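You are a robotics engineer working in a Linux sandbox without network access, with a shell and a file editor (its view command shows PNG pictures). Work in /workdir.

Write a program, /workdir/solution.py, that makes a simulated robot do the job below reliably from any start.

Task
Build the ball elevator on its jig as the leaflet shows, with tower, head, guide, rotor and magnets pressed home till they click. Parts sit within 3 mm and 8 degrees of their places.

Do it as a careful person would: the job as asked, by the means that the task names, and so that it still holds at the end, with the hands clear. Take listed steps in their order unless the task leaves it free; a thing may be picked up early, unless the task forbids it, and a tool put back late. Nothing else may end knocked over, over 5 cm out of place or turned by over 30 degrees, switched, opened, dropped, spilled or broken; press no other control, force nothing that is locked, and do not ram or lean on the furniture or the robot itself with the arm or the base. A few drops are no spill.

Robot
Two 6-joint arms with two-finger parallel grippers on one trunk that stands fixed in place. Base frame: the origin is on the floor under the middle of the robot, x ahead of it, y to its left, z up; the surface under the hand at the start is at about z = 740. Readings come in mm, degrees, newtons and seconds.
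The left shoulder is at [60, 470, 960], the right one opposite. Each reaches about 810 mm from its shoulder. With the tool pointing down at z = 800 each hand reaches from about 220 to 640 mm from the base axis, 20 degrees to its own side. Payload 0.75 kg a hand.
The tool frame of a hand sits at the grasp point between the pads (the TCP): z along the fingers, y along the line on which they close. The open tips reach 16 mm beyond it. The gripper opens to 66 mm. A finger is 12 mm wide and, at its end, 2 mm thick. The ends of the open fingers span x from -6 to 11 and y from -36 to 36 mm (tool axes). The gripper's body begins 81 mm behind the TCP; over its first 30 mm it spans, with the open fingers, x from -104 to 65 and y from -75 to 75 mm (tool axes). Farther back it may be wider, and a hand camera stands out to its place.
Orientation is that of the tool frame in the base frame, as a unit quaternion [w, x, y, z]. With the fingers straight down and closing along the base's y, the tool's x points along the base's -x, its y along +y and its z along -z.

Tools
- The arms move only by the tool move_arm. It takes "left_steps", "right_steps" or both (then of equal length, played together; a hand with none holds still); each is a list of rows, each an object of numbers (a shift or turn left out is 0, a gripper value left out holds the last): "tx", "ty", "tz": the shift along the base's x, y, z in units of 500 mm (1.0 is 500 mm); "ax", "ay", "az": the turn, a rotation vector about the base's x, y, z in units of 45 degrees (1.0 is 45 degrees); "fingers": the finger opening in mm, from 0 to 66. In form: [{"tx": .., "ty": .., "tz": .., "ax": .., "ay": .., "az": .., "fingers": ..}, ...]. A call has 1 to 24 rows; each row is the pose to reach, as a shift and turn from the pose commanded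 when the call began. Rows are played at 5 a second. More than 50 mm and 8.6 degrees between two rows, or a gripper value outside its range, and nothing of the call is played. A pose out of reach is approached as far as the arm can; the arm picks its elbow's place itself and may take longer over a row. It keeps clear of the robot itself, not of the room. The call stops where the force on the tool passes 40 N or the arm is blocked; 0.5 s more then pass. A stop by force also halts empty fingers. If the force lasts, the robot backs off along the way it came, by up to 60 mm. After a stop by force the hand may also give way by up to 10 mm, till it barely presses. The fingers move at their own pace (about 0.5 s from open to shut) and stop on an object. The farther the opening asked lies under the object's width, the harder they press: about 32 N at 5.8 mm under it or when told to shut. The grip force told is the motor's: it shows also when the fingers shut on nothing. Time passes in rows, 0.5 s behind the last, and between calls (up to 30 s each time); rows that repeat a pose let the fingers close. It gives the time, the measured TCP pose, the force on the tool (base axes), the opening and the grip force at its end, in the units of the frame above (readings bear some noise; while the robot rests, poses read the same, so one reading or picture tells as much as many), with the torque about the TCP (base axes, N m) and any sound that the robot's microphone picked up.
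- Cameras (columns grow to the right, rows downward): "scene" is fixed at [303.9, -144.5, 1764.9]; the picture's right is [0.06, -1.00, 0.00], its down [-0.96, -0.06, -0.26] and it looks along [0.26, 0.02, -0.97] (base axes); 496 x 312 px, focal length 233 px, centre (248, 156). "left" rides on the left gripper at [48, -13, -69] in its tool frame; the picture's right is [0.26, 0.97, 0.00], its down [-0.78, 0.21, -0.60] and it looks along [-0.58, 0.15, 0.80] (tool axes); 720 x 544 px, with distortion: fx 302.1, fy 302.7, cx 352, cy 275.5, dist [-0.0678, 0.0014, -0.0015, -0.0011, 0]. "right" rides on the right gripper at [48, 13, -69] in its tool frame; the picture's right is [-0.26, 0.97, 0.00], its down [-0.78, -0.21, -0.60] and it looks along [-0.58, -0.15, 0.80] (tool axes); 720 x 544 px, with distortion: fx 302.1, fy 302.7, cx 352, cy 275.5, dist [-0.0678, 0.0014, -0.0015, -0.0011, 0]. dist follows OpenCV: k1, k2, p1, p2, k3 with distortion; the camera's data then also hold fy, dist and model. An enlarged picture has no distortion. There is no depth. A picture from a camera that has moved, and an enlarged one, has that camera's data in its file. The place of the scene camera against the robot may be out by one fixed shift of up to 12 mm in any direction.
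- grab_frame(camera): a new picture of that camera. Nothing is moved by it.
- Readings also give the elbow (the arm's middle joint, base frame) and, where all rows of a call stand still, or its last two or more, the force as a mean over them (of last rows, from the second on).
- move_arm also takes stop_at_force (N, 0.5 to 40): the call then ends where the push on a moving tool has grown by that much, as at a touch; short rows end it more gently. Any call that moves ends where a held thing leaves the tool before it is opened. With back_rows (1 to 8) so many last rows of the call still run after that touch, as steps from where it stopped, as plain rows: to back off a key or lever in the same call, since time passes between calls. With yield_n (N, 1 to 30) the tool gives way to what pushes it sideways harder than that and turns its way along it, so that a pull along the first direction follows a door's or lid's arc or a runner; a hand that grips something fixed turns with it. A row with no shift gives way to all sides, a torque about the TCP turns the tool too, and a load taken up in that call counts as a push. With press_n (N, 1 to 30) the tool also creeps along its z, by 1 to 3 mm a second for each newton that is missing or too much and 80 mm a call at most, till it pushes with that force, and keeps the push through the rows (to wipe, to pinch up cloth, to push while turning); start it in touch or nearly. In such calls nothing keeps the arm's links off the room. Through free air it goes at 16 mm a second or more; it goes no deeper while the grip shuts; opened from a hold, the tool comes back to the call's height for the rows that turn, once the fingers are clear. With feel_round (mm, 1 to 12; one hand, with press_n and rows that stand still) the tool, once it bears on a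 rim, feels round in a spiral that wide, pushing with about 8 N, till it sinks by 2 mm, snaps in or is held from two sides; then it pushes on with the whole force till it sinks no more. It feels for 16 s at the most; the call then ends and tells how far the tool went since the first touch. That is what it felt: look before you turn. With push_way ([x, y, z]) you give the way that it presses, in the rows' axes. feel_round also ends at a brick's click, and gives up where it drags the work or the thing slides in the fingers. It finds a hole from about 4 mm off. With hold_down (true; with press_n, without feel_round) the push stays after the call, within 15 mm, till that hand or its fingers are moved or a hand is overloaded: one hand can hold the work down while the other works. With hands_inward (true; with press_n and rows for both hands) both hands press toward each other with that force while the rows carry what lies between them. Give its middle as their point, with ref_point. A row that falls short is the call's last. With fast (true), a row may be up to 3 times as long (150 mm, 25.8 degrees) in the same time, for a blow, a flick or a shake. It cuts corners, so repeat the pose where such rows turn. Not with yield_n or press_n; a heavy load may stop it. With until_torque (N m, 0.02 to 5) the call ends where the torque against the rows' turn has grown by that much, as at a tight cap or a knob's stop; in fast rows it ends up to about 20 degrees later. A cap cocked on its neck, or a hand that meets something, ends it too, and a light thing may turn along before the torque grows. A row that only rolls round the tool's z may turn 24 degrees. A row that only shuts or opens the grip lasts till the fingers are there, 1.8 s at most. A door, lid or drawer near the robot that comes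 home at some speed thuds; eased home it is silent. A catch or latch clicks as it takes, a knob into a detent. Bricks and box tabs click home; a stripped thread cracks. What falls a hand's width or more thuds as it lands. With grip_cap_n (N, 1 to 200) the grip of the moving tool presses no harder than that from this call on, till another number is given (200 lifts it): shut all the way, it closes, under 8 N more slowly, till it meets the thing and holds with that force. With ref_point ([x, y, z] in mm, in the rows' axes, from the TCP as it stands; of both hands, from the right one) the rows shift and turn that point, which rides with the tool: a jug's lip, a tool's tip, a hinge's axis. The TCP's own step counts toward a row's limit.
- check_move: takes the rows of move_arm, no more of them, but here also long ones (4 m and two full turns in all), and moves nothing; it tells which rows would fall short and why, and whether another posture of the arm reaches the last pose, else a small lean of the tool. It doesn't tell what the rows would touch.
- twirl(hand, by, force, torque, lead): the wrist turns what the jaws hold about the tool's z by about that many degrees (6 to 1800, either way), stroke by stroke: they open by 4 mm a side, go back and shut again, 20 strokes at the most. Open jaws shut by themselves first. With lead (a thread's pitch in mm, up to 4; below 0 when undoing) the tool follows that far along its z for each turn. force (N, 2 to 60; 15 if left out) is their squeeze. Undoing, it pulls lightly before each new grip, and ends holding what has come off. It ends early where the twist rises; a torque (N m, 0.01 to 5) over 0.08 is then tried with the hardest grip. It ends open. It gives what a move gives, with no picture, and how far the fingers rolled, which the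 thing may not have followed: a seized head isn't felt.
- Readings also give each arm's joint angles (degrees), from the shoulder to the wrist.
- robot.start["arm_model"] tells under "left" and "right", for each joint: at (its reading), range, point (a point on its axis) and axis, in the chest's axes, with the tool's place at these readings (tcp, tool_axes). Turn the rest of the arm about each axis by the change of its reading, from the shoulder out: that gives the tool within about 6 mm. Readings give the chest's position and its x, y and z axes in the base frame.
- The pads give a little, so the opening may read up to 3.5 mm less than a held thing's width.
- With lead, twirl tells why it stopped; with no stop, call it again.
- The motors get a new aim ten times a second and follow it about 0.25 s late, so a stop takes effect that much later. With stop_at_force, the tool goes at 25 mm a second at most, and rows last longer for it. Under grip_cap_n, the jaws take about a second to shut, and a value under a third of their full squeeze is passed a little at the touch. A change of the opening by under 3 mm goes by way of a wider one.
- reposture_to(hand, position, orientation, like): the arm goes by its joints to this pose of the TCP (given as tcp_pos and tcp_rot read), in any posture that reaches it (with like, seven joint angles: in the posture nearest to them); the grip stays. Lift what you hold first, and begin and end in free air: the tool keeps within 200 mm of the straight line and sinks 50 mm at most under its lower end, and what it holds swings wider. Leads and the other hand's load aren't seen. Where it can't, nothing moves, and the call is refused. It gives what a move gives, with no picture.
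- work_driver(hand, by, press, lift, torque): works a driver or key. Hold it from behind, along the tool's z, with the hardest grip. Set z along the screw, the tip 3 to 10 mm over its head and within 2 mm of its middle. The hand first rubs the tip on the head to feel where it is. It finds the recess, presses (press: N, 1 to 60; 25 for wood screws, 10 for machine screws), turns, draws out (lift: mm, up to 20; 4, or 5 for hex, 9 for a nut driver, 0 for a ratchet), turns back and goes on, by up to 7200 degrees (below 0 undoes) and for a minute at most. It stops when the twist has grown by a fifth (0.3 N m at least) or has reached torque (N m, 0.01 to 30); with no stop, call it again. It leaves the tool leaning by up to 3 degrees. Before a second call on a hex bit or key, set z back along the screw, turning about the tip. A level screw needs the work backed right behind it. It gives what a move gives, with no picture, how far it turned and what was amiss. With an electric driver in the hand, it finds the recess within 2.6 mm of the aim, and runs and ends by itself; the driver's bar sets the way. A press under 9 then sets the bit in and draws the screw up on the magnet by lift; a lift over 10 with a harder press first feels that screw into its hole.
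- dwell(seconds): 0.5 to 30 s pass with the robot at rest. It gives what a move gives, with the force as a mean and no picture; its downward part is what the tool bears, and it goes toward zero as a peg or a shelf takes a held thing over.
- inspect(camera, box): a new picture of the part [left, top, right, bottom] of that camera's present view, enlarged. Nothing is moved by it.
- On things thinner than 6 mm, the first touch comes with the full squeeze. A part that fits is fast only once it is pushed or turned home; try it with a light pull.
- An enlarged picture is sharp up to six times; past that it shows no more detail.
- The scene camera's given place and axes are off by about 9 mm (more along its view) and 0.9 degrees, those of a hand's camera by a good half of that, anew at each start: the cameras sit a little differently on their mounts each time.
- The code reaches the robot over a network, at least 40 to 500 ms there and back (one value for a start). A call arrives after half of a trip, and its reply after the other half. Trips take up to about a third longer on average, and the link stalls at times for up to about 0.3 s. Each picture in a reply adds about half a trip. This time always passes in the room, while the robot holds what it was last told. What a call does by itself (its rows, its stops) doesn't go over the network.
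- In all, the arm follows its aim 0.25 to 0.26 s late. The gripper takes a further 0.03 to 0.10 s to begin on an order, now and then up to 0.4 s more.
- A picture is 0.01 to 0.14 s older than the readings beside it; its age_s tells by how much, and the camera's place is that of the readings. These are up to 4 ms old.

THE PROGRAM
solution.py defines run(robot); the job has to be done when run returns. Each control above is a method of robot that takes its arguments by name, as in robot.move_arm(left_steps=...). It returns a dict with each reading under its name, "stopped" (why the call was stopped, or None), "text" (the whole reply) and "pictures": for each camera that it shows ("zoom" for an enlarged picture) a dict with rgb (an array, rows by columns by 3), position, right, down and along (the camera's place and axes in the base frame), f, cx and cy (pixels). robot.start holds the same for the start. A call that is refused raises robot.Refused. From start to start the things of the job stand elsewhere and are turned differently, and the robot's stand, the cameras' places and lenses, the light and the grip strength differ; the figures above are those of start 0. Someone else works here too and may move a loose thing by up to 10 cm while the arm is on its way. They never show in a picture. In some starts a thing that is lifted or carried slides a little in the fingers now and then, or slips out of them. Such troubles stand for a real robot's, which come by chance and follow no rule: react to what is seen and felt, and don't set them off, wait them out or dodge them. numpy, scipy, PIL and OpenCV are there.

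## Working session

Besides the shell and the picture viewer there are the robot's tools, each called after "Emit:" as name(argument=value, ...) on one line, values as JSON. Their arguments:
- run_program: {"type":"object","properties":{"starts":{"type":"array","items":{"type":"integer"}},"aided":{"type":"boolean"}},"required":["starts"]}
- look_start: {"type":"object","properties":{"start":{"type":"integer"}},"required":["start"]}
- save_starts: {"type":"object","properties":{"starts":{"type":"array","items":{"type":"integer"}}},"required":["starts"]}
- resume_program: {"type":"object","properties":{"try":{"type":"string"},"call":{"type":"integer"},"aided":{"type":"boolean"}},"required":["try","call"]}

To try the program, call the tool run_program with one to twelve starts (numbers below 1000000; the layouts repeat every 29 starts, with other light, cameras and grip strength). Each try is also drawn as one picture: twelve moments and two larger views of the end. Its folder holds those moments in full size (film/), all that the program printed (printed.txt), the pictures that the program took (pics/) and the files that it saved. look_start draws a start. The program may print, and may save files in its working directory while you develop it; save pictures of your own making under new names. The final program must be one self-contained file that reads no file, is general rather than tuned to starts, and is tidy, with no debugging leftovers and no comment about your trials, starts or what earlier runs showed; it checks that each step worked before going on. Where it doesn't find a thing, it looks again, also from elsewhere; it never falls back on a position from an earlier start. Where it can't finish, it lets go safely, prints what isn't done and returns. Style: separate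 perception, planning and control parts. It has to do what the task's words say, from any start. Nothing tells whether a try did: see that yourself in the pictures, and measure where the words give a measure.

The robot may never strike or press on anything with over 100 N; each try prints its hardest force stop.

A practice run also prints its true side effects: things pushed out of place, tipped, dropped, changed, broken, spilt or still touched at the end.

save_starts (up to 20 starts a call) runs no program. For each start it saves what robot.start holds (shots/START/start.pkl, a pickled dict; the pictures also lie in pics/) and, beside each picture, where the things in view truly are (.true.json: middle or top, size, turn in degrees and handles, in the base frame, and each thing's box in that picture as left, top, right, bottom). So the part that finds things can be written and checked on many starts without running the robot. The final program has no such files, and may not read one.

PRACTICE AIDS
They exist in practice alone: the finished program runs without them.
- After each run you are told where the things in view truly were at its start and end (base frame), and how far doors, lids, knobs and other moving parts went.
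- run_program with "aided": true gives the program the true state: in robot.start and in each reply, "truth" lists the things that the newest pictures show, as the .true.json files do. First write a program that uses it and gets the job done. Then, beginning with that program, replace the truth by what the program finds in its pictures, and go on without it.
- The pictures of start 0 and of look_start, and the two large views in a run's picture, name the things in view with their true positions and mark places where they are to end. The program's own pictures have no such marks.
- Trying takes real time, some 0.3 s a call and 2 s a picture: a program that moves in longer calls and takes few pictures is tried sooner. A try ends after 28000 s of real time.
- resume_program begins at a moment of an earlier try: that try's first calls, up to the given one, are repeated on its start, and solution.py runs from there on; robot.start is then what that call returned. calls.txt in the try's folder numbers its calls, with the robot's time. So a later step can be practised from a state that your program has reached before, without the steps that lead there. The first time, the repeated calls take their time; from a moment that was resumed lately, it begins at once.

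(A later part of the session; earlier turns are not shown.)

```bash
cd /workdir && cat src/60_control.py src/70_bench.py
```

```text
# ======================================================================================================
# Control: moving the soft arms, and taking pictures
# ======================================================================================================

SAG = np.array([0, 0.13, 0.14, 0.56, 0.25, 0])          # degrees that a joint sinks per N m of the arm's weight
STICK = np.array([0.14, 0.35, 0.2, 0.06, 0.08, 0.1])    # degrees that a joint trails its aim through friction
DRAG = np.array([0, 0.085, 0.04, 0.05, 0.03, 0])        # and how many more per N m
STIFFNESS = np.array([2.0, 4.3, 4.5, 1.3, 1.5, 0.3])    # N m per degree
JITTER = np.array([0.04, 0.14, 0.15, 0.08, 0.09, 0.09])  # degrees by which a joint misses by chance
FINELY = {"yield_n": 30}                                # such calls follow their rows most exactly


def camera_pose(picture):
    u, _, v = np.linalg.svd(np.stack([picture["right"], picture["down"], picture["along"]], 1))
    return pose(picture["position"], u @ v)


class Arm:
    """What one arm reads, what it was last told, and what it holds."""

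    def __init__(self, hand, start):
        self.hand = hand
        self.chain = Chain(hand, np.round(np.add(start["chest position"], start["arm_model"][hand]["point"][1])))
        self.read(start)
        self.aim = self.reading - 0.8 * SAG * self.chain.loads(self.reading)
        self.lens = {key: value for key, value in start["pictures"][hand].items() if key != "rgb"}
        self.picture_size = np.array(start["pictures"][hand]["rgb"].shape[1::-1])
        self.limb = Limb(hand, self.chain.shoulder, inverse(self.chain.tool(self.reading)) @ camera_pose(self.lens))
        self.stick, self.doubt = STICK.copy(), np.multiply.outer((STICK + 0.05) ** 2, np.diag([1, 0.3]))
        self.way, self.bias, self.held, self.in_hand = np.zeros(6), np.eye(4), None, None

    def read(self, reply):
        """Takes the readings; the joint angles are sharpened with the tool's pose, which is told more finely."""
        angles = np.delete(reply[self.hand + "_joint angles"], 2)
        told = pose(reply[self.hand + "_tcp_pos"], Rotation.from_quat(np.roll(reply[self.hand + "_tcp_rot"], -1)).as_matrix())
        J = self.chain.rates(angles)
        weighted = J.T * np.repeat([1, 0.2], 3)
        self.reading = angles + np.linalg.solve(weighted @ J + 5 * np.eye(6), weighted @ difference(self.chain.tool(angles), told))
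        self.opening = reply[self.hand + "_gripper_width"]
        self.force = np.array(reply.get(self.hand + "_mean force", reply[self.hand + "_contact_force"]))

    @property
    def q(self):
        return self.limb.true(self.reading)

    @property
    def tool(self):
        return self.limb.tool(self.q)

    def balls(self):
        return hand_balls(self.limb, self.opening, None if self.held is None else (self.held.shape, self.in_hand))

    def resting_aim(self, postures):
        """The aims under which the joints stay in these postures without straining against their friction."""
        readings = self.limb.reading(postures)
        return readings - SAG * self.limb.loads(readings)

    def rows_along(self, path, speed):
        """Postures along a dense path, one for each row, and the way (-1 to 1) that each joint last turned."""
        tools = self.limb.tool(path)
        turns = Rotation.from_matrix(tools[1:, :3, :3] @ np.swapaxes(tools[:-1, :3, :3], 1, 2)).magnitude() / RAD
        shifts, steps = norm(np.diff(tools[:, :3, 3], axis=0), axis=1), np.diff(path, axis=0)
        progress = np.r_[0, np.cumsum(np.max([shifts / speed * 5, turns / 6.5, np.abs(steps).max(1) / 11], 0) + 1e-9)]
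        paces = np.cumsum(np.r_[0.5, np.ones(int(progress[-1])), 0.5, 0])
        rows = np.array([np.interp(paces / paces[-1] * progress[-1], progress, joint) for joint in path.T]).T
        ways = [np.zeros(6)]
        for step in np.diff(np.vstack([path[0], rows]), axis=0):
            ways.append(np.clip(ways[-1] + step / 0.05, -1, 1))
        return rows, np.array(ways[1:])

    def moving_aim(self, postures, ways):
        """The aims under which the joints, turning these ways, just get to these postures."""
        return self.resting_aim(postures) + ways * (self.stick + DRAG * np.abs(self.limb.loads(postures)))

    def learn(self, start, goal, way):
        """Shares out what a move through free air missed between each joint's aim and its friction."""
        miss, span = np.clip(self.q - goal, -3, 3), norm(goal - start)
        miss *= np.where(np.abs(self.q - start) < 0.3 * np.abs(goal - start), 1.5, 1)
        self.doubt += np.diag([0.02 ** 2 + min(0.01 * span, 0.4) ** 2, 0.005 ** 2 + min(0.002 * span, 0.03) ** 2])
        rates = np.stack([np.ones(6), -way], 1) * ((np.abs(way) > 0.9) | (np.abs(miss) > 0.3))[:, None]
        spread = np.einsum("jab,jb->ja", self.doubt, rates)
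        gain = spread / ((spread * rates).sum(1) + JITTER ** 2)[:, None]
        self.doubt -= gain[:, :, None] * spread[:, None]
        self.aim, self.stick = self.aim + gain[:, 0] * miss, np.clip(self.stick + gain[:, 1] * miss, -STICK, 3 * STICK)

    def trimmed(self, tool, weights):
        """The posture that best mends the tool's weighted miss; joints that would do more harm than good stay."""
        J, miss = weights @ self.limb.rates(self.q), weights @ difference(self.tool, tool)
        trials = []
        for used in itertools.product((0, 1), repeat=6):
            step = np.linalg.solve((J * used).T @ (J * used) + 1e-3 * np.eye(6), (J * used).T @ miss)
            chance = JITTER * used * (1 - 0.35 * np.sign(step) * self.way)
            trials.append((np.sum((J @ step - miss) ** 2) + np.sum((J * chance) ** 2), step))
        return self.q + min(trials[1:], key=first)[1]

    def push(self, force, point):
        """What to add to the aim so that the arm pushes with this force (base axes) at this point."""
        _, places, axes = self.limb.links(self.q)
        return np.cross(axes, point - places) @ force / 1000 / STIFFNESS


class Rig:
    """Both arms and their cameras."""

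    def __init__(self, robot):
        self.robot, self.arms = robot, {hand: Arm(hand, robot.start) for hand in HANDS}
        self.clicks = 0

    def other(self, arm):
        return self.arms[other_hand(arm.hand)]

    def take(self, reply):
        for arm in self.arms.values():
            arm.read(reply)
        self.clicks += "click" in reply["text"]
        return reply

    def play(self, arm, aims, fingers=None, **options):
        """Plays rows of joint aims; steps that are too long for a row are split."""
        aims = np.vstack([arm.aim, aims])
        tools = arm.chain.tool(aims)
        parts = [int(max(np.divide(gap(a, b), (47, 8.2)))) + 1 for a, b in zip(tools, tools[1:])]
        times = np.concatenate([k + np.arange(1, n + 1) / n for k, n in enumerate(parts)])
        for chunk in np.array_split(times, (len(times) + 23) // 24):
            rows = np.array([np.interp(chunk, np.arange(len(aims)), joint) for joint in aims.T]).T
            reply = self.take(self.robot.move_arm(**{arm.hand + "_steps": self.steps(arm, rows, fingers)}, **options))
            arm.aim = rows[-1]
            if reply["stopped"]:
                arm.aim = arm.reading - 0.8 * SAG * arm.limb.loads(arm.reading)
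                arm.doubt[:, 0, 0] += 1
                raise Setback(reply["stopped"])

    @staticmethod
    def steps(arm, rows, fingers):
        origin, steps = arm.chain.tool(arm.aim), []
        for T in arm.chain.tool(rows):
            numbers = np.r_[(T[:3, 3] - origin[:3, 3]) / 500, turn_of(T @ inverse(origin)) / 45].round(7).tolist()
            steps.append(dict(zip(("tx", "ty", "tz", "ax", "ay", "az"), numbers)))
            if fingers is not None:
                steps[-1]["fingers"] = float(fingers)
        return steps

    def follow(self, arm, path, speed=190.0, fingers=None, free=True, **options):
        """Moves along a dense path of postures and leaves the joints at rest."""
        rows, ways = arm.rows_along(path, speed)
        self.play(arm, np.vstack([arm.moving_aim(rows, ways), arm.resting_aim(rows[-1])]), fingers, **options)
        arm.way = np.zeros(6)
        if free:
            arm.learn(path[0], path[-1], ways[-1])

    def inch(self, arm, tool, weights, free=True):
        """One small step towards a pose. The joints go on leaning against their friction, which keeps steps smooth."""
        start, goal = arm.q, arm.trimmed(tool, weights)
        goal = start + (goal - start) * np.where(arm.way * (goal - start) > 0, 0.9, 0.7)
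        arm.way = np.where(np.abs(goal - start) > 0.01, np.sign(goal - start), 0.7 * arm.way)
        aim = arm.moving_aim(goal, arm.way)
        self.play(arm, [0.15 * arm.aim + 0.85 * aim, aim], **FINELY)
        if free:
            arm.learn(start, goal, arm.way)

    def bear(self, arm, tool, way, force, point):
        """Aims at a pose while moving this way, and pushes with this force at this point (all in the base frame)."""
        goal = arm.limb.posture(tool)
        arm.way = np.clip((arm.limb.posture(pose(way) @ tool) - goal) / 0.04, -1, 1)
        aim = arm.moving_aim(goal, arm.way) + arm.push(force, point)
        self.play(arm, [share * arm.aim + (1 - share) * aim for share in (0.4, 0.1, 0)], **FINELY)

    def relax(self, arm):
        """Takes all strain out of the joints."""
        arm.way, aim = np.zeros(6), arm.resting_aim(arm.q)
        self.play(arm, [share * arm.aim + (1 - share) * aim for share in (0.4, 0.1, 0)], **FINELY)

    def slide(self, arm, tool, speed=60.0, free=True):
        """Takes the tool to a pose along a straight line."""
        path = straight(arm.limb, arm.tool, tool)
        if np.abs(np.diff(path, axis=0)).max() > 15 or arm.limb.room(path).min() < -8:
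            raise Setback("the %s arm can't go straight there" % arm.hand)
        self.follow(arm, path, speed, free=free, **FINELY)

    def settle(self, arm, tool, tolerances, frame, tries=8):
        """Corrects the pose till a frame that rides on the tool is within these six tolerances; tells if it is."""
        weights = carry_over(frame) / np.reshape(tolerances, (6, 1))
        for _ in range(tries):
            if norm(weights @ difference(arm.tool, tool)) < 1:
                return True
            self.inch(arm, tool, weights)
            log("   try trim", norm(weights @ difference(arm.tool, tool)))
        return False

    def grip(self, arm, opening, **options):
        self.play(arm, [arm.aim] * 2, float(np.clip(opening, 0, WIDE_OPEN)), **options)

    def look(self, arm, target=None, radius=None):
        """A picture from the arm's camera: all that it sees, or enlarged round a ball."""
        lens, size = arm.lens, arm.picture_size
        middle, half = size / 2, size / 2
        if radius is not None:
            local = apply(inverse(arm.limb.camera(arm.reading)), target)
            flat = local[:2] / max(local[2], 1.0)
            shrink = 1 + lens["dist"][0] * min(flat @ flat, 3)
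            zoom = np.clip(size[1] / 2 / (lens["f"] * radius * norm(local) / max(local[2], 1.0) ** 2), 1, 6)
            half = size / 2 / zoom
            middle = np.clip((lens["cx"], lens["cy"]) + lens["f"] * shrink * flat, half, size - half)
        box_ = np.rint(np.r_[middle - half, middle + half]).astype(int).tolist()
        picture = self.robot.inspect(camera=arm.hand, box=box_)["pictures"]["zoom"]
        arm.reading = arm.chain.posture(camera_pose(picture) @ inverse(arm.limb.told_mount))
        camera, other = Body(arm.limb.camera(arm.reading)), self.other(arm)
        screens = [Body(inverse(arm.limb.mount), finger_shape(round(arm.opening)), camera),
                   Body(other.tool, finger_shape(round(other.opening))), Body(other.tool, HAND_BODY)]
        return View(picture, camera, arm.limb, arm.reading, screens)


# ======================================================================================================
# Getting about the bench and looking round it
# ======================================================================================================

PARKED = np.array([8, -18, 102, 0, 88, 0.0])


def cone(direction, spread, rings=2):
    """A direction, and others round it up to so many degrees off."""
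    axes = axes_from(direction, (0.61, 0.79, 0.02))
    return np.vstack([direction] + [heading(np.arange(6 * k) * 60 / k, 90 - spread * k / rings) @ axes.T
                                    for k in range(1, rings + 1)])


class Bench:
    """The robot together with what it knows of the things before it."""

    def __init__(self, robot):
        self.rig = Rig(robot)
        self.arms = list(self.rig.arms.values())
        self.map = Map(arm.limb for arm in self.arms)
        self.things, self.jig, self.margin = [], None, 70.0

    def space(self, arm, without=(), other=True):
        """What this arm has to keep clear of."""
        held = [each.held for each in self.arms]
        neighbour = self.rig.other(arm)
        balls = arm_balls(neighbour.limb, neighbour.q, neighbour.balls()) if other else None
        return Space([thing for thing in self.things if thing not in without and thing not in held], balls)

    def go(self, arm, goal, fingers=None):
        """Takes an arm to a posture by a free way; the other one is parked if it is in the way."""
        stations = find_path(arm.limb, arm.q, goal, arm.balls(), self.space(arm), self.margin)
        neighbour = self.rig.other(arm)
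        crowded = Space([], arm_balls(neighbour.limb, neighbour.q, neighbour.balls())).clearance(arm.limb, goal, arm.balls()) \
            < Space([]).clearance(arm.limb, goal, arm.balls(), 8)
        if (stations is None or crowded) and effort(neighbour.q, PARKED) > 0.2:
            self.go(neighbour, PARKED)
            stations = find_path(arm.limb, arm.q, goal, arm.balls(), self.space(arm), self.margin)
        if stations is None:
            raise Setback("no free way for the %s arm" % arm.hand)
        self.rig.follow(arm, joined(stations, 10), fingers=fingers)

    def view(self, arm, target, radius, direction, distance, spread=20, roll=None):
        """A picture round the target, taken from about this direction and distance."""
        postures, directions = lookouts(arm.limb, target, cone(unit(direction), spread), distance * np.array([0.85, 1, 1.15]))
        away = norm(apply_each(arm.limb.tool(postures), arm.limb.mount[:3, 3]) - target, axis=1)
        costs = effort(postures, arm.q) + angle_between(directions, direction) / 12 + 4 * np.abs(away / distance - 1)
        if roll is not None:
            costs += np.abs(postures[:, 5] - roll) / 15
        index = first_clear(arm.limb, postures, costs, arm.balls(), self.space(arm, other=False), self.margin)
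        if index is None:
            raise Setback("no place to look from")
        self.go(arm, postures[index])
        return self.rig.look(arm, target, radius)

    def towards(self, arm, target, elevation, aside=0.0):
        """A direction from the target that leans towards the arm's shoulder."""
        back = arm.limb.shoulder - target
        return heading(np.arctan2(back[1], back[0]) / RAD + aside, elevation)

    def calibrate(self):
        """Finds each camera's seat from its own fingers, then the joints' offsets from views of the jig."""
        for arm in self.arms:
            shots = []
            for opening, aside in ((16, -15), (WIDE_OPEN, 15)):
                self.rig.grip(arm, opening)
                shots.append((self.view(arm, MIDDLE, None, self.towards(arm, MIDDLE, 60, aside), 380), arm.opening))
            mount, covariance, support = fit_mount(arm.limb, shots)
            self.map.seat_camera(arm.limb, mount, covariance)
            log("mount", arm.hand, arm.limb.errors[12:], support)
            for view, _ in shots:
                self.sight_jig(view)
            for elevation, aside, distance, roll in ((65, 0, 300, 0), (80, 0, 250, 110), (45, 0, 260, -30),
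                                                     (55, 75, 230, -110), (55, -75, 230, 60), (30, 10, 240, 0)):
                try:
                    direction = self.towards(arm, self.jig.centre, elevation, aside)
                    self.sight_jig(self.view(arm, self.jig.centre, 125, direction, distance, roll=roll))
                except Setback as setback:
                    log("skipped", setback)
                self.margin = 45.0
            self.margin = 70.0
            self.go(arm, PARKED)
        self.map.solve()

    def sight_jig(self, view):
        view.camera.local = view.limb.camera(view.reading)
        view.screens[0].local = inverse(view.limb.mount)
        found = find_jig(view)
        if found is None:
            log("no jig")
            return
        T, traces = found
        if self.jig is None:
            self.jig = Thing("jig", pose(np.r_[T[:2, 3], TABLE], axes_from(Z, T[:3, 1])))
            self.things.append(self.jig)
            self.map.add(self.jig)
        if np.less(gap(self.jig.T, T), (80, 20)).all():
            self.map.note(view, self.jig, T, traces)
            self.map.solve(keep_open=True)

    def nearest_arm(self, point):
        """The arm that suits a look at this point: a free one, and then the nearer one."""
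        return min(self.arms, key=lambda arm: norm(arm.limb.shoulder - point) + 1000 * (arm.held is not None))

    def missing(self):
        kinds = [thing.kind for thing in self.things]
        return [kind for kind in dict.fromkeys(PARTS) if kinds.count(kind) < PARTS.count(kind)]

    def sweep(self, aside=0.0):
        """Views that together cover the table."""
        views = []
        for arm in self.arms:
            for x, y in ((590, 90), (340, 90), (340, 290), (590, 290), (580, 470), (340, 460)):
                target = np.array([x, y * SIDE[arm.hand] - 20, TABLE])
                try:
                    views.append(self.view(arm, target, 165, self.towards(arm, target, 72, aside), 300))
                except Setback as setback:
                    log("skipped", setback)
            self.go(arm, PARKED)
        return views

    def survey(self):
        """Finds the leaflet, the table, the trays and then the parts."""
        back = np.array([760, -40, TABLE + 90])
        self.things.append(find_leaflet([self.view(arm, back, None, self.towards(arm, back, 35, 20 * SIDE[arm.hand]), 520)
                                         for arm in reversed(self.arms)]))
        views = self.sweep()
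        self.things += find_furniture(views)
        self.margin = 45.0
        self.follow_clues(views)
        self.search()
        self.margin = 22.0

    def search(self, around=None):
        """Looks for the missing parts: round the given place first, then all over the table."""
        if around is not None:
            arm, place = self.nearest_arm(around), np.r_[around[:2], TABLE]
            self.follow_clues([self.view(arm, place, 165, self.towards(arm, place, 68, aside), 300) for aside in (0, 70, -70)])
        for aside in (40, -40):
            if self.missing():
                self.follow_clues(self.sweep(aside))

    def lose(self, thing):
        """Forgets a part that isn't where it was, and looks for it."""
        self.things.remove(thing)
        self.map.drop(thing)
        self.search(thing.centre)

    def follow_clues(self, views):
        """Takes a close look at each place where these views show something unknown, till all parts are found."""
        clues, puzzles = Clues(views, self.things), []
        while self.missing() and len(puzzles) < 6:
            place, mark = clues.take()
            log("clue", place, mark)
            if mark < 0.22:
                break
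            thing = self.identify(place)
            if thing is None:
                puzzles.append(place)
            else:
                clues.explain(thing)
        for place, aside in itertools.product(puzzles[:3], (50, -50)):
            if self.missing():
                self.identify(place, aside, unusual=True)

    def identify(self, place, aside=0.0, unusual=False):
        """The missing part that lies at this place, if any; it joins the known things."""
        arm = self.nearest_arm(place)
        try:
            wide = self.view(arm, place, 115, self.towards(arm, place, 68, aside), 240)
        except Setback:
            return None
        close, found = self.rig.look(arm, place, 48), []
        keep("wide", wide, place=place), keep("close", close, place=place)
        green = green_middle(wide, place)
        for kind in self.missing():
            shape = SHAPES[kind]
            spot, reach = (green, 0.4 * shape.radius + 5) if shape.colour == "green" else (place, 0.9 * shape.radius + 5)
            if spot is not None:
                view = wide if shape.radius > 35 else close
                score, thing = guesses(view, kind, spot, self.things, reach, unusual)[0]
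                taken = any(other.distance(apply(thing.T, (shape.skin + shape.centre) / 2)).min() < 0
                            for other in self.things if other.kind in PARTS)
                log("   try", kind, score, looks_like(view, thing), taken)
                if score > 0.45 and not taken and (shape.colour == "green" or looks_like(view, thing)):
                    found.append((score - 0.3 * (kind == "magnet"), thing))
        for _, thing in sorted(found, key=first, reverse=True)[:2]:
            self.things.append(thing)
            if self.pinpoint(thing):
                return thing
            self.things.remove(thing)
        return None

    def pinpoint(self, thing):
        """Looks at a loose part from three sides and settles its pose; tells whether it is there."""
        arm, views = self.nearest_arm(thing.centre), []
        for elevation, aside in ((72, 0), (50, 65), (50, -65)):
            direction = self.towards(arm, thing.centre, elevation, aside)
            views.append(self.view(arm, thing.centre, thing.shape.radius + 12, direction, 170 + thing.shape.radius, 30))
        score, T = best_pose(views, thing, self.things)
        resting, *spreads = at_rest(thing.kind, T, self.things)
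        log("pinpoint", thing.kind, score, spreads, resting[:3, 3], "rise", resting[2, 3] - T[2, 3])
        for view in views:
            keep("pin", view, Thing(thing.kind, T))
        if score < SURE[thing.kind]:
            return False
        self.map.drop(thing)
        thing.local = resting
        self.map.add(thing, *spreads)
        for view in views:
            seen = Thing(thing.kind, T)
            traces, _ = fit([(view, seen)], [seen], [Tie(seen, (1, 1))], (1.2, 0.7), self.near(thing), 150)
            self.map.note(view, thing, seen.T, traces)
        self.map.solve()
        return True

    def near(self, thing):
        return [other for other in self.things
                if other is not thing and other.kind in PARTS and norm(other.centre - thing.centre) < 150]
```

```bash
cd /workdir && cat src/80_handling.py exp/c7.py tools/debug.py tools/dev.py tools/ed.py tools/build.sh tools/lg.sh
```

```text
# ======================================================================================================
# Control: taking parts, setting them down and putting them in
# ======================================================================================================

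class Fitter(Bench):
    """The bench with the skills of handling parts."""

    @property
    def built(self):
        return [thing for thing in self.things if self.jig in thing.chain()]

    def glance(self, arm, part, T):
        """The pose of a loose part as this hand's camera sees it from close by, or None if it isn't near pose T."""
        seen = Thing(part.kind, T)
        view = self.rig.look(arm, seen.centre, seen.shape.radius + 10)
        trials = []
        for reaches in ((2, 1.2, 0.7), (5, 3.5, 2, 1.2, 0.7)):
            seen.local = T
            fit([(view, seen)], [seen], [level_tie(seen, 2, 1, 1, 2)], reaches, self.near(part), 150)
            trials.append((quality(view, seen, self.near(part)), seen.T))
        score, seen.local = max(trials, key=first)
        log("   glance", part.kind, score, seen.centre - apply(T, seen.shape.centre), gap(T, seen.T)[1]), keep("glance", view, seen)
        return seen.T if score > SURE[part.kind] - 0.1 else None

    def pick(self, arm, part, twist, grasp, width):
        """Takes a loose part, turned by the twist, with the tool at the grasp in its frame, and lifts it."""
        rig, T = self.rig, part.T @ twist
        opening = widest_opening(arm.limb, T @ grasp, width, self.space(arm, [part], other=False))
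        rig.grip(arm, opening)
        self.go(arm, arm.limb.posture(T @ grasp @ shift(z=-STAND_OFF)))
        for back in (14, 0):
            T = self.glance(arm, part, T)
            if T is None:
                self.withdraw(arm, 20)
                if not self.pinpoint(part):
                    self.lose(part)
                raise Setback("the %s isn't where it was" % part.kind)
            rig.slide(arm, T @ grasp @ shift(z=-back), free=back > 0)
            rig.settle(arm, T @ grasp @ shift(z=-back), (1, 1, 1, 1.5, 1.5, 1.5), pose(PAD), 4)
        in_hand = inverse(arm.tool) @ T
        rig.relax(arm)
        rig.grip(arm, 0)
        log("   gripped", part.kind, arm.opening, width, difference(inverse(in_hand), grasp))
        if not -4 < arm.opening - width < 2:
            rig.grip(arm, opening)
            self.withdraw(arm)
            raise Setback("the fingers missed the %s" % part.kind)
        self.map.drop(part)
        x, _, z, _, angle, _ = difference(pose(PAD), in_hand @ grasp @ pose(PAD))
        arm.held, arm.in_hand = part, shift(x, 0, z) @ turn_about(PAD, Y * angle) @ inverse(grasp)
        rig.slide(arm, shift(z=35) @ arm.tool, 40)
        self.check_hold(arm)

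    def check_hold(self, arm):
        """Looks how the part lies in the fingers."""
        part = arm.held
        view = self.rig.look(arm, apply(arm.tool @ arm.in_hand, part.shape.centre), part.shape.radius + 6)
        score, in_hand = find_in_hand(view, part.kind, arm.in_hand)
        log("   hold", part.kind, score, arm.opening, difference(pose(PAD), in_hand @ inverse(arm.in_hand) @ pose(PAD)))
        keep("hold", view, Thing(part.kind, arm.tool @ in_hand))
        if arm.opening < 2:
            raise Setback("the %s has left the fingers" % part.kind)
        if score > 0.4:
            arm.in_hand = in_hand

    def withdraw(self, arm, by=STAND_OFF):
        self.rig.slide(arm, arm.tool @ shift(z=-by))

    def let_go(self, arm):
        part, arm.held = arm.held, None
        self.rig.relax(arm)
        self.rig.grip(arm, widest_opening(arm.limb, arm.tool, arm.opening, self.space(arm, [part], other=False)))
        self.withdraw(arm)

    def set_down(self, arm, goal):
        """Lays the held part down at this pose, and looks how it has come to lie."""
        part, tool = arm.held, goal @ inverse(arm.in_hand)
        self.go(arm, arm.limb.posture(shift(z=35) @ tool))
        self.check_hold(arm)
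        tool = goal @ inverse(arm.in_hand)
        self.rig.slide(arm, shift(z=6) @ tool)
        self.feed(arm, shift(z=-6) @ tool, -Z, apply(arm.in_hand, part.shape.centre), np.inf, 2)
        part.local = arm.tool @ arm.in_hand
        self.let_go(arm)
        if not self.pinpoint(part):
            self.lose(part)

    def post_observer(self, arm, point):
        """Brings the other hand's camera to where it sees this point from the side; tells whether it could."""
        observer = self.rig.other(arm)
        directions = heading(np.arange(0, 360, 15), np.array([[12], [25], [40], [55]])).reshape(-1, 3)
        postures, directions = lookouts(observer.limb, point, directions, (150, 200, 260, 330))
        eyes = apply_each(observer.limb.tool(postures), observer.limb.mount[:3, 3])
        own = unit(arm.limb.camera(arm.reading)[:3, 3] - point)
        costs = 3 * (directions @ own) ** 2 + norm(eyes - point, axis=1) / 150 + 0.3 * effort(postures, observer.q)
        screens = [Body(arm.tool, finger_shape(round(arm.opening))), Body(arm.tool, HAND_BODY)] + self.built
        spots = apply(arm.tool @ arm.in_hand, arm.held.shape.skin)
        spots = spots[np.argsort(norm(spots - point, axis=1))[:24]]
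        for direction in np.unique(directions, axis=0):
            hidden = np.any([screen.hides(spots, point + 250 * direction, 0) for screen in screens], 0)
            costs[(directions == direction).all(1)] += 4 * hidden.mean()
        index = first_clear(observer.limb, postures, costs, observer.balls(), self.space(observer), 38)
        if index is not None:
            stations = find_path(observer.limb, observer.q, postures[index], observer.balls(), self.space(observer), self.margin)
            if stations is not None:
                self.rig.follow(observer, joined(stations, 10))
                return True
        return False

    def line_up(self, arm, host, observed):
        """Measures the held part against the elevator; gives what takes poses from the map to this arm's reckoning."""
        part, join, built = arm.held, JOINS[arm.held.kind], self.built
        nose = apply(arm.tool @ arm.in_hand, join.nose)
        views = [self.rig.look(arm, nose, radius) for radius in (90, 0.6 * part.shape.radius + 16)]
        tool = Body(arm.bias @ arm.tool)
        held = Thing(part.kind, arm.in_hand, tool)
        for view in views:
            view.camera.local, view.camera.on = arm.limb.mount, tool
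        free, ties = [tool, held], [Tie(tool, (1.5, 0.4), axes=pose(PAD)), hold_tie(held, tool, 0.5)]
        if host is not self.jig:
            free.append(host)
            ties.append(Tie(host, (0.3, 0.3, 0.15, 0.3, 0.3, 0.5), to=host.on))
        if observed:
            view = self.rig.look(self.rig.other(arm), nose, part.shape.radius + 22)
            view.screens[1:] = [Body(np.eye(4), screen.shape, tool) for screen in view.screens[1:]]
            views.append(view)
            free.append(view.camera)
            ties.append(Tie(view.camera, (1.5, 0.3), axes=inverse(view.camera.T) @ pose(nose)))
        bodies = built + [held]
        pairs = [(view, body) for view in views for body in bodies]
        traces, covariance = fit(pairs, free, ties, (3, 2, 1.2, 0.7, 0.5), bodies, 120)
        log("   line up", apply(tool.T, PAD) - apply(arm.tool, PAD), difference(arm.tool, tool.T)[3:], "in hand", difference(arm.in_hand @ pose(join.nose), held.local @ pose(join.nose)),
            " ".join("%s%d=%.2f" % (t.body.kind[:2], views.index(t.view), t.support()) for t in traces if len(t) > 20))
        for view in views: keep("line", view, *bodies)
        seen = [trace for trace in traces if trace.body is not held and trace.view.limb is arm.limb]
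        if sum(trace.support() * len(trace) for trace in seen) < 0.4 * sum(map(len, seen)):
            raise Setback("the elevator isn't where it was")
        arm.in_hand, arm.bias = held.local, tool.T @ inverse(arm.tool)

    def feed(self, arm, goal, way, nose, depth, most):
        """Pushes the tool this way to the goal with a force of at most so many N; gives how far (mm) it stayed short.

        The nose (tool frame) meets the mouth of a hole at the given depth before the goal, and is worked round there.
        """
        rig, clicks, axes = self.rig, self.rig.clicks, axes_from(way, (0.6, 0.8, 0.1))
        force, aside, stalls, rounds = 0.0, np.zeros(3), 0, 0
        short = (apply(goal, nose) - apply(arm.tool, nose)) @ way
        for _ in range(70):
            circling = heading(100 * rounds) * min(0.8 * rounds, 4) * (stalls > 0)
            rig.bear(arm, pose(way * (1.5 - short)) @ goal, way, force * way + axes @ (aside + circling), apply(arm.tool, nose))
            miss = (apply(goal, nose) - apply(arm.tool, nose)) @ axes
            progress, short = short - miss[2], miss[2]
            log("      feed", miss, "F", force, aside[:2] + circling[:2], "read", -arm.force @ axes, "rot", difference(arm.tool, goal)[3:], arm.opening)
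            aside = np.clip(aside + 0.3 * miss * (1, 1, 0), -5, 5)
            inside = short < depth - 2
            limit = most if inside else 4
            stalls = stalls + 1 if progress < 0.3 and force >= limit else 0
            force = np.clip(force + (2 + force / 4 if progress < 0.5 else -1 if progress > 2 else 0), 0, limit)
            rounds += stalls > 0
            if rig.clicks > clicks or short < -3 or rounds > 12 or stalls > 0 and (short < 1.2 or np.isinf(depth)):
                break
        return short

    def insert(self, arm, host, seat):
        """Puts the held part into its seat on the host, and lets go of it."""
        rig, part, join = self.rig, arm.held, JOINS[arm.held.kind]

        def tool_at(height):
            return inverse(arm.bias) @ host.T @ seat @ shift(z=height) @ inverse(arm.in_hand)

        arm.bias = np.eye(4)
        self.go(arm, arm.limb.posture(tool_at(35)))
        self.check_hold(arm)
        rig.slide(arm, tool_at(join.depth + 10))
        observed = self.post_observer(arm, apply(host.T @ seat @ shift(z=join.depth + 3), join.nose))
        self.line_up(arm, host, observed)
        rig.slide(arm, tool_at(join.depth + 4))
        self.line_up(arm, host, observed)
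        rig.settle(arm, tool_at(join.depth + 2.5), (0.6, 0.6, 1.5, 1, 1, 1), arm.in_hand @ pose(join.nose))
        clicks = rig.clicks
        short = self.feed(arm, tool_at(0), -(tool_at(0) @ arm.in_hand)[:3, 2], apply(arm.in_hand, join.nose), join.depth,
                          26 if join.clicks else 7)
        log("fed", part.kind, short, rig.clicks - clicks)
        if short > 2.5 and rig.clicks == clicks:
            rig.slide(arm, tool_at(join.depth + 12))
            raise Setback("the %s didn't go in" % part.kind)
        part.local, part.on = seat, host
        self.let_go(arm)
        for each in self.arms:
            keep("done", rig.look(each, part.centre, part.shape.radius + 15), *self.built)

    def bring(self, kind, place=0):
        """Gets one part of this kind into its seat."""
        join, limbs = JOINS[kind], [arm.limb for arm in self.arms]
        host = next(thing for thing in self.built if thing.kind == join.host)
        seat = turn(Z * 120 * place) @ join.seat
        for _ in range(3):
            part = next(thing for thing in self.things if thing.kind == kind and thing not in self.built)
            route = Route(limbs, part, host.T @ seat, self.things)
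            side, index, twist = route.first_hold(part.T, 0)
            arm = self.arms[side]
            log("PICK", kind, arm.hand, route.holds.tools[index][:3, 2], route.holds.tools[index][:3, 1], route.holds.widths[index])
            self.pick(arm, part, twist, route.holds.tools[index], route.holds.widths[index])
            goal, final = route.goal(arm.limb, arm.in_hand, arm.opening)
            if final:
                return self.insert(arm, host, inverse(host.T) @ goal)
            log("SET DOWN", goal[:3, 3])
            self.set_down(arm, goal)
def run(robot):
    robot = Spy(robot); b = Fitter(robot)
    try:
        b.calibrate(); b.survey(); log('missing', b.missing()); save(b, 'survey')
        for kind in PARTS[:6]:
            b.bring(kind); save(b, kind)
    except Exception: log(_tb.format_exc()[-900:])
    finally: dump()

import pickle as _pickle, time as _time, traceback as _tb
np.set_printoptions(precision=2, suppress=True, linewidth=220)
_LOG, _KEPT, _T0 = [], [], _time.process_time()
_STATE = {'t': 0, 'calls': 0}
def log(*a):
    _LOG.append("%4d %5.0f %4.0f " % (_STATE['calls'], _STATE['t'], _time.process_time() - _T0) + " ".join("%.2f" % x if isinstance(x, (float, np.floating)) else str(x) for x in a))
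def keep(tag, view, *bodies, **extra):
    sc = [(b.T, 'hand' if b.shape is HAND_BODY else float(b.shape.pieces[0][0, 1] + 0.4) * 2) for b in view.screens]
    _KEPT.append(dict(tag=tag, call=_STATE['calls'], jpg=cv2.imencode('.jpg', view.rgb, [1, 97, cv2.IMWRITE_JPEG_SAMPLING_FACTOR, cv2.IMWRITE_JPEG_SAMPLING_FACTOR_444])[1], f=view.f, middle=view.middle, camera=view.camera.T, hand=view.limb and view.limb.hand,
                      reading=view.reading, screens=sc, bodies=[(b.kind, b.T) for b in bodies], **extra))
def dump(**extra):
    open('log.txt', 'w').write("\n".join(_LOG) + "\n")
    _pickle.dump(dict(kept=_KEPT, **extra), open('kept.pkl', 'wb'))
class Spy:
    def __init__(self, robot):
        self._r, self.start, self.Refused, self.truth = robot, robot.start, robot.Refused, []; self.seen = {}
    def __getattr__(self, name):
        def call(**k):
            _STATE['calls'] += 1
            r = getattr(self._r, name)(**k)
            _STATE['t'] = r.get('t', _STATE['t'])
            if r.get('truth'): self.truth = r['truth']; self.seen.update({(t['name'], tuple(t['centre'])): t for t in self.truth})
            if name == 'move_arm':
                lines = [l for l in r['text'].split('\n') if not l.startswith(('left_', 'right_', 't:', 'chest', 'truth'))]
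                if r['stopped'] or 'ound' in r['text']: log('   >>', ' | '.join(lines)[:330])
            return r
        return call
def save(obj, name):
    names = {id(v): ('g', k) for k, v in globals().items() if isinstance(v, (type, Shape)) and not k.startswith('_') and getattr(v, '__module__', '') == Spy.__module__}
    names.update({id(v): ('s', k) for k, v in SHAPES.items()})
    class P(_pickle.Pickler):
        def persistent_id(self, o): return ('r', 0) if isinstance(o, Spy) else names.get(id(o))
    with open('state_%s.pkl' % name, 'wb') as f: P(f).dump((obj, dict(_STATE)))
    log('SAVED', name)
def restore(path, robot):
    class U(_pickle.Unpickler):
        def persistent_load(self, p): return robot if p[0] == 'r' else SHAPES[p[1]] if p[0] == 's' else globals()[p[1]]
    obj, st = U(open('/workdir/runs/' + path, 'rb')).load(); _STATE.update(st)
    return obj
import sys,glob,pickle,time,os
sys.path.insert(0,'/workdir/tools')
for f in sorted(glob.glob('/workdir/src/*.py')): exec(compile(open(f).read(),f,'exec'))
from mont import mont,Image
from views import load,upright
from truth import truth
np.set_printoptions(precision=2,suppress=True,linewidth=200)
def campose(c):
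    u,_,v=np.linalg.svd(np.stack([c['right'],c['down'],c['along']],1));return pose(c['position'],u@v)
def draw(view,bodies,others=(),zoom=1,crop=True,size=None):
    img=cv2.resize(view.rgb,None,fx=zoom,fy=zoom,interpolation=cv2.INTER_CUBIC);allp=[]
    for b in bodies:
        t=Trace(view,b,others,2000)
        if len(t)<8: continue
        t.search(4);_,bel=t.misses(max(2,.45*t.scale));allp.append(t.pixels)
        for p,w in zip(t.pixels,bel): cv2.circle(img,tuple(np.rint(((p+.5)*zoom-.5)*16).astype(int)),18,(255,0,255) if w>.2 else (255,0,0),-1,cv2.LINE_AA,4)
    if crop and allp:
        p=np.vstack(allp);c=(p.min(0)+p.max(0))/2*zoom;r=((p.max(0)-p.min(0)).max()/2+25)*zoom
        im=Image.fromarray(img).crop((int(c[0]-r),int(c[1]-r),int(c[0]+r),int(c[1]+r)))
        return im.resize((size,size),Image.LANCZOS) if size else im
    im=Image.fromarray(img)
    return im.resize((size,int(size*im.height/im.width)),Image.LANCZOS) if size else im

def toolpose(r,h): q=list(r[h+'_tcp_rot']);return pose(r[h+'_tcp_pos'],Rotation.from_quat(q[1:]+q[:1]).as_matrix())
def undist(c):
    K=np.array([[c['f'],0,c['cx']-.5],[0,c['fy'],c['cy']-.5],[0,0,1]]);K2=K.copy();K2[1,1]=c['f']
    return {**c,'rgb':cv2.undistort(c['rgb'],K,np.array(c['dist']),None,K2)}
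def plot(series,w=800,h=150,lim=None,label=''):
    im=np.full((h,w,3),255,np.uint8);lo,hi=lim or (min(np.min(s) for s in series),max(np.max(s) for s in series))
    for g in np.arange(np.ceil(lo),hi,1): im[int((hi-g)/(hi-lo)*(h-1))]=200 if g else 120
    for s,c in zip(series,[(255,0,0),(0,0,255),(0,150,0),(0,0,0),(200,120,0),(200,0,200)]):
        cv2.polylines(im,[np.int32(np.c_[np.linspace(0,w-1,len(s)),(hi-np.asarray(s))/(hi-lo)*(h-1)])],False,c,1,cv2.LINE_AA)
    cv2.putText(im,label,(3,12),0,.45,(0,0,0));im[-1]=0;im[:,-1]=0;return Image.fromarray(im)
def log(*a): print(*["%.2f"%x if isinstance(x,(float,np.floating)) else x for x in a])
def keep(*a,**k): pass
def kept(run): return pickle.load(open(glob.glob(f'/workdir/runs/{run}/kept.pkl')[0],'rb'))
def kview(k):
    cam=Body(k['camera']);sc=[Body(T,HAND_BODY if w=='hand' else finger_shape(round(w))) for T,w in k['screens']]
    v=View(dict(rgb=cv2.imdecode(k['jpg'],1),f=k['f'],cx=k['middle'][0]+.5,cy=k['middle'][1]+.5),cam,None,k['reading'],sc);v.hand=k['hand'];return v
def kbodies(k): return [Thing(n,T) for n,T in k['bodies']]
NAMES={'elevator jig':'jig','elevator foot':'foot','motor cover':'cover','gear motor':'motor','elevator tower':'tower','chute head':'head','curved ball guide':'guide','three-armed rotor':'rotor','rod magnet':'magnet','elevator parts tray':'dark tray','rotor parts tray':'white tray','ball elevator leaflet':'leaflet'}
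def mytruth(D):
    tj=[t for t in D['truth'] if 'jig' in t['name']][0];J=D['jig'];W=pose([*J[:2,3],740],axes_from(Z,J[:3,1]))@inverse(pose([*tj['centre'][:2],740])@turn(Z*tj['yaw']))
    return [(NAMES[t['name']],apply(W,t['centre']),t['yaw']+turn_of(W)[2],t['tilt']) for t in D['truth'] if t['name'] in NAMES]
def start_of(s): return pickle.load(open(f'/workdir/shots/{s}/start.pkl','rb'))
def layout(s):
    out=[]
    for t in truth(s):
        k=NAMES.get(t['name'])
        if k in('jig','white tray','dark tray'): out.append(Thing(k,shift(*t['centre'][:2],740)@turn(Z*t['yaw'])))
    return sorted(out,key=lambda t:t.kind!='jig')+[Thing('leaflet',shift(max(754,out[0].T[0,3]+210),-60,740))]
import glob
def ed(prefix,*pairs):
    p=glob.glob(f'/workdir/src/{prefix}_*.py')[0] if prefix[0].isdigit() else '/workdir/'+prefix
    s=open(p).read()
    for a,b in zip(pairs[::2],pairs[1::2]):
        if isinstance(a,tuple):
            i=s.index(a[0]);j=s.index(a[1],i+1) if a[1] else len(s);s=s[:i]+b+s[j:]
        else:
            assert s.count(a)==1,(p,s.count(a),a[:80]);s=s.replace(a,b)
    open(p,'w').write(s)
#!/bin/bash
# usage: build.sh [extra files appended]
cd /workdir; cat src/*.py "$@" > solution.py; python3 -m py_compile solution.py && wc -l solution.py; rm -rf __pycache__
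#!/bin/bash
# compact log view: lg.sh RUN [from-call] [to-call]
awk -v a=${2:-0} -v b=${3:-99999} '($1+0>=a && $1+0<=b) || $1!~/^[0-9]+$/' /workdir/runs/$1/log.txt | awk '/   try /{printf " %s=%s%s",$5,$6,($7=="True"?"+":"");next}{printf "\n%s",$0}' | tr -s ' ' | cut -c1-${W:-220}; echo
```

Emit:
run_program(starts=[5,16,2], aided=true)

```text
start 5: the program ran to its end; ended at 537 s after 321 calls; force stops 0; side effects: tall cover is still touched; picture: runs/025_start5/film.png
truly, at the start (base frame, mm): elevator jig middle [460.0, 10.0, 747.0], turned -81.0 degrees; elevator foot middle [308.0, 31.0, 747.0], turned 117.0 degrees; motor cover middle [351.0, -56.0, 745.0], turned 175.0 degrees; gear motor middle [437.0, -237.0, 752.0], turned -30.0 degrees; elevator tower middle [232.0, -324.0, 776.0], turned -78.0 degrees; chute head middle [524.0, -263.0, 772.0], turned 40.0 degrees; curved ball guide middle [368.0, 367.0, 755.0], turned 26.0 degrees; three-armed rotor middle [328.0, 192.0, 755.0], turned -104.0 degrees; rod magnet middle [520.0, 500.0, 747.0], turned 29.0 degrees; rod magnet middle [591.0, 193.0, 747.0], turned 94.0 degrees; rod magnet middle [554.0, 422.0, 747.0], turned 113.0 degrees; rotor parts tray middle [351.0, 239.0, 746.0], turned -97.0 degrees; elevator parts tray middle [385.0, -240.0, 749.0], turned -90.0 degrees; ball elevator leaflet middle [754.0, -60.0, 873.0], turned -94.0 degrees
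truly, at the end (base frame, mm): elevator jig middle [460.0, 10.0, 747.0], turned -81.0 degrees; elevator foot middle [460.0, 10.0, 756.0], turned -81.0 degrees; motor cover middle [466.0, -27.0, 857.0], turned -81.0 degrees; gear motor middle [437.0, -237.0, 752.0], turned -30.0 degrees; elevator tower middle [463.0, -12.0, 790.0], turned -81.0 degrees; chute head middle [524.0, -263.0, 772.0], turned 40.0 degrees; curved ball guide middle [368.0, 367.0, 755.0], turned 26.0 degrees; three-armed rotor middle [328.0, 192.0, 755.0], turned -104.0 degrees; rod magnet middle [591.0, 193.0, 747.0], turned 94.0 degrees; rod magnet middle [554.0, 422.0, 747.0], turned 113.0 degrees; elevator parts tray middle [385.0, -240.0, 749.0], turned -90.0 degrees; ball elevator leaflet middle [754.0, -60.0, 873.0], turned -94.0 degrees; rotor parts tray middle [351.0, 239.0, 746.0], turned -97.0 degrees

start 16: the program ran to its end; ended at 361 s after 175 calls; force stops 0; side effects: none; picture: runs/025_start16/film.png
truly, at the start (base frame, mm): elevator jig middle [475.0, -5.0, 747.0], turned -90.0 degrees; elevator foot middle [621.0, -74.0, 747.0], turned 179.0 degrees; motor cover middle [389.0, -16.0, 745.0], turned -9.0 degrees; gear motor middle [487.0, -237.0, 752.0], turned -30.0 degrees; elevator tower middle [351.0, -404.0, 776.0], turned -88.0 degrees; chute head middle [405.0, -212.0, 776.0], turned -125.0 degrees; curved ball guide middle [393.0, 217.0, 753.0], turned 136.0 degrees; three-armed rotor middle [619.0, 142.0, 751.0], turned 158.0 degrees; rod magnet middle [316.0, 270.0, 747.0], turned -12.0 degrees; rod magnet middle [637.0, 296.0, 747.0], turned -39.0 degrees; rod magnet middle [491.0, 370.0, 747.0], turned 87.0 degrees; elevator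 parts tray middle [435.0, -240.0, 749.0], turned -90.0 degrees; rotor parts tray middle [435.0, 230.0, 746.0], turned -90.0 degrees
truly, at the end (base frame, mm): elevator jig middle [475.0, -5.0, 747.0], turned -90.0 degrees; elevator foot middle [621.0, -74.0, 747.0], turned 179.0 degrees; motor cover middle [389.0, -16.0, 745.0], turned -9.0 degrees; gear motor middle [487.0, -237.0, 752.0], turned -30.0 degrees; elevator tower middle [351.0, -404.0, 776.0], turned -88.0 degrees; chute head middle [405.0, -212.0, 776.0], turned -125.0 degrees; curved ball guide middle [393.0, 217.0, 753.0], turned 136.0 degrees; three-armed rotor middle [619.0, 142.0, 751.0], turned 158.0 degrees; rod magnet middle [316.0, 270.0, 747.0], turned -12.0 degrees; rod magnet middle [637.0, 296.0, 747.0], turned -39.0 degrees; rod magnet middle [491.0, 370.0, 747.0], turned 87.0 degrees; elevator parts tray middle [435.0, -240.0, 749.0], turned -90.0 degrees; rotor parts tray middle [435.0, 230.0, 746.0], turned -90.0 degrees; black ball middle [517.0, 811.0, 751.0], turned 0.0 degrees; ball rest middle [517.0, 832.0, 744.0], turned 0.0 degrees; black ball middle [517.0, 853.0, 751.0], turned 0.0 degrees

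start 2: the program ran to its end; ended at 361 s after 181 calls; force stops 0; side effects: tall foot is still touched; picture: runs/025_start2/film.png
truly, at the start (base frame, mm): elevator jig middle [424.0, -82.0, 747.0], turned 15.0 degrees; elevator foot middle [377.0, -298.0, 751.0], turned -86.0 degrees; motor cover middle [300.0, -192.0, 745.0], turned 56.0 degrees; gear motor middle [487.0, -337.0, 752.0], turned -30.0 degrees; elevator tower middle [581.0, -303.0, 776.0], turned 82.0 degrees; chute head middle [281.0, -359.0, 772.0], turned 6.0 degrees; curved ball guide middle [594.0, -108.0, 753.0], turned -41.0 degrees; three-armed rotor middle [523.0, 390.0, 751.0], turned -109.0 degrees; rod magnet middle [298.0, -34.0, 747.0], turned 41.0 degrees; rod magnet middle [555.0, 1.0, 747.0], turned 95.0 degrees; rod magnet middle [593.0, 36.0, 747.0], turned -62.0 degrees; rotor parts tray middle [412.0, 118.0, 746.0], turned -89.0 degrees; elevator parts tray middle [435.0, -340.0, 749.0], turned -90.0 degrees
truly, at the end (base frame, mm): elevator jig middle [424.0, -82.0, 747.0], turned 15.0 degrees; elevator foot middle [424.0, -83.0, 775.0], turned 16.0 degrees; motor cover middle [300.0, -192.0, 745.0], turned 56.0 degrees; gear motor middle [487.0, -337.0, 752.0], turned -30.0 degrees; elevator tower middle [581.0, -303.0, 776.0], turned 82.0 degrees; chute head middle [281.0, -359.0, 772.0], turned 6.0 degrees; curved ball guide middle [594.0, -108.0, 753.0], turned -41.0 degrees; three-armed rotor middle [523.0, 390.0, 751.0], turned -109.0 degrees; rod magnet middle [298.0, -34.0, 747.0], turned 41.0 degrees; rod magnet middle [555.0, 1.0, 747.0], turned 95.0 degrees; rod magnet middle [593.0, 36.0, 747.0], turned -62.0 degrees;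 rotor parts tray middle [412.0, 118.0, 746.0], turned -89.0 degrees; elevator parts tray middle [435.0, -340.0, 749.0], turned -90.0 degrees; ball elevator leaflet middle [776.0, -82.0, 873.0], turned -77.0 degrees
```

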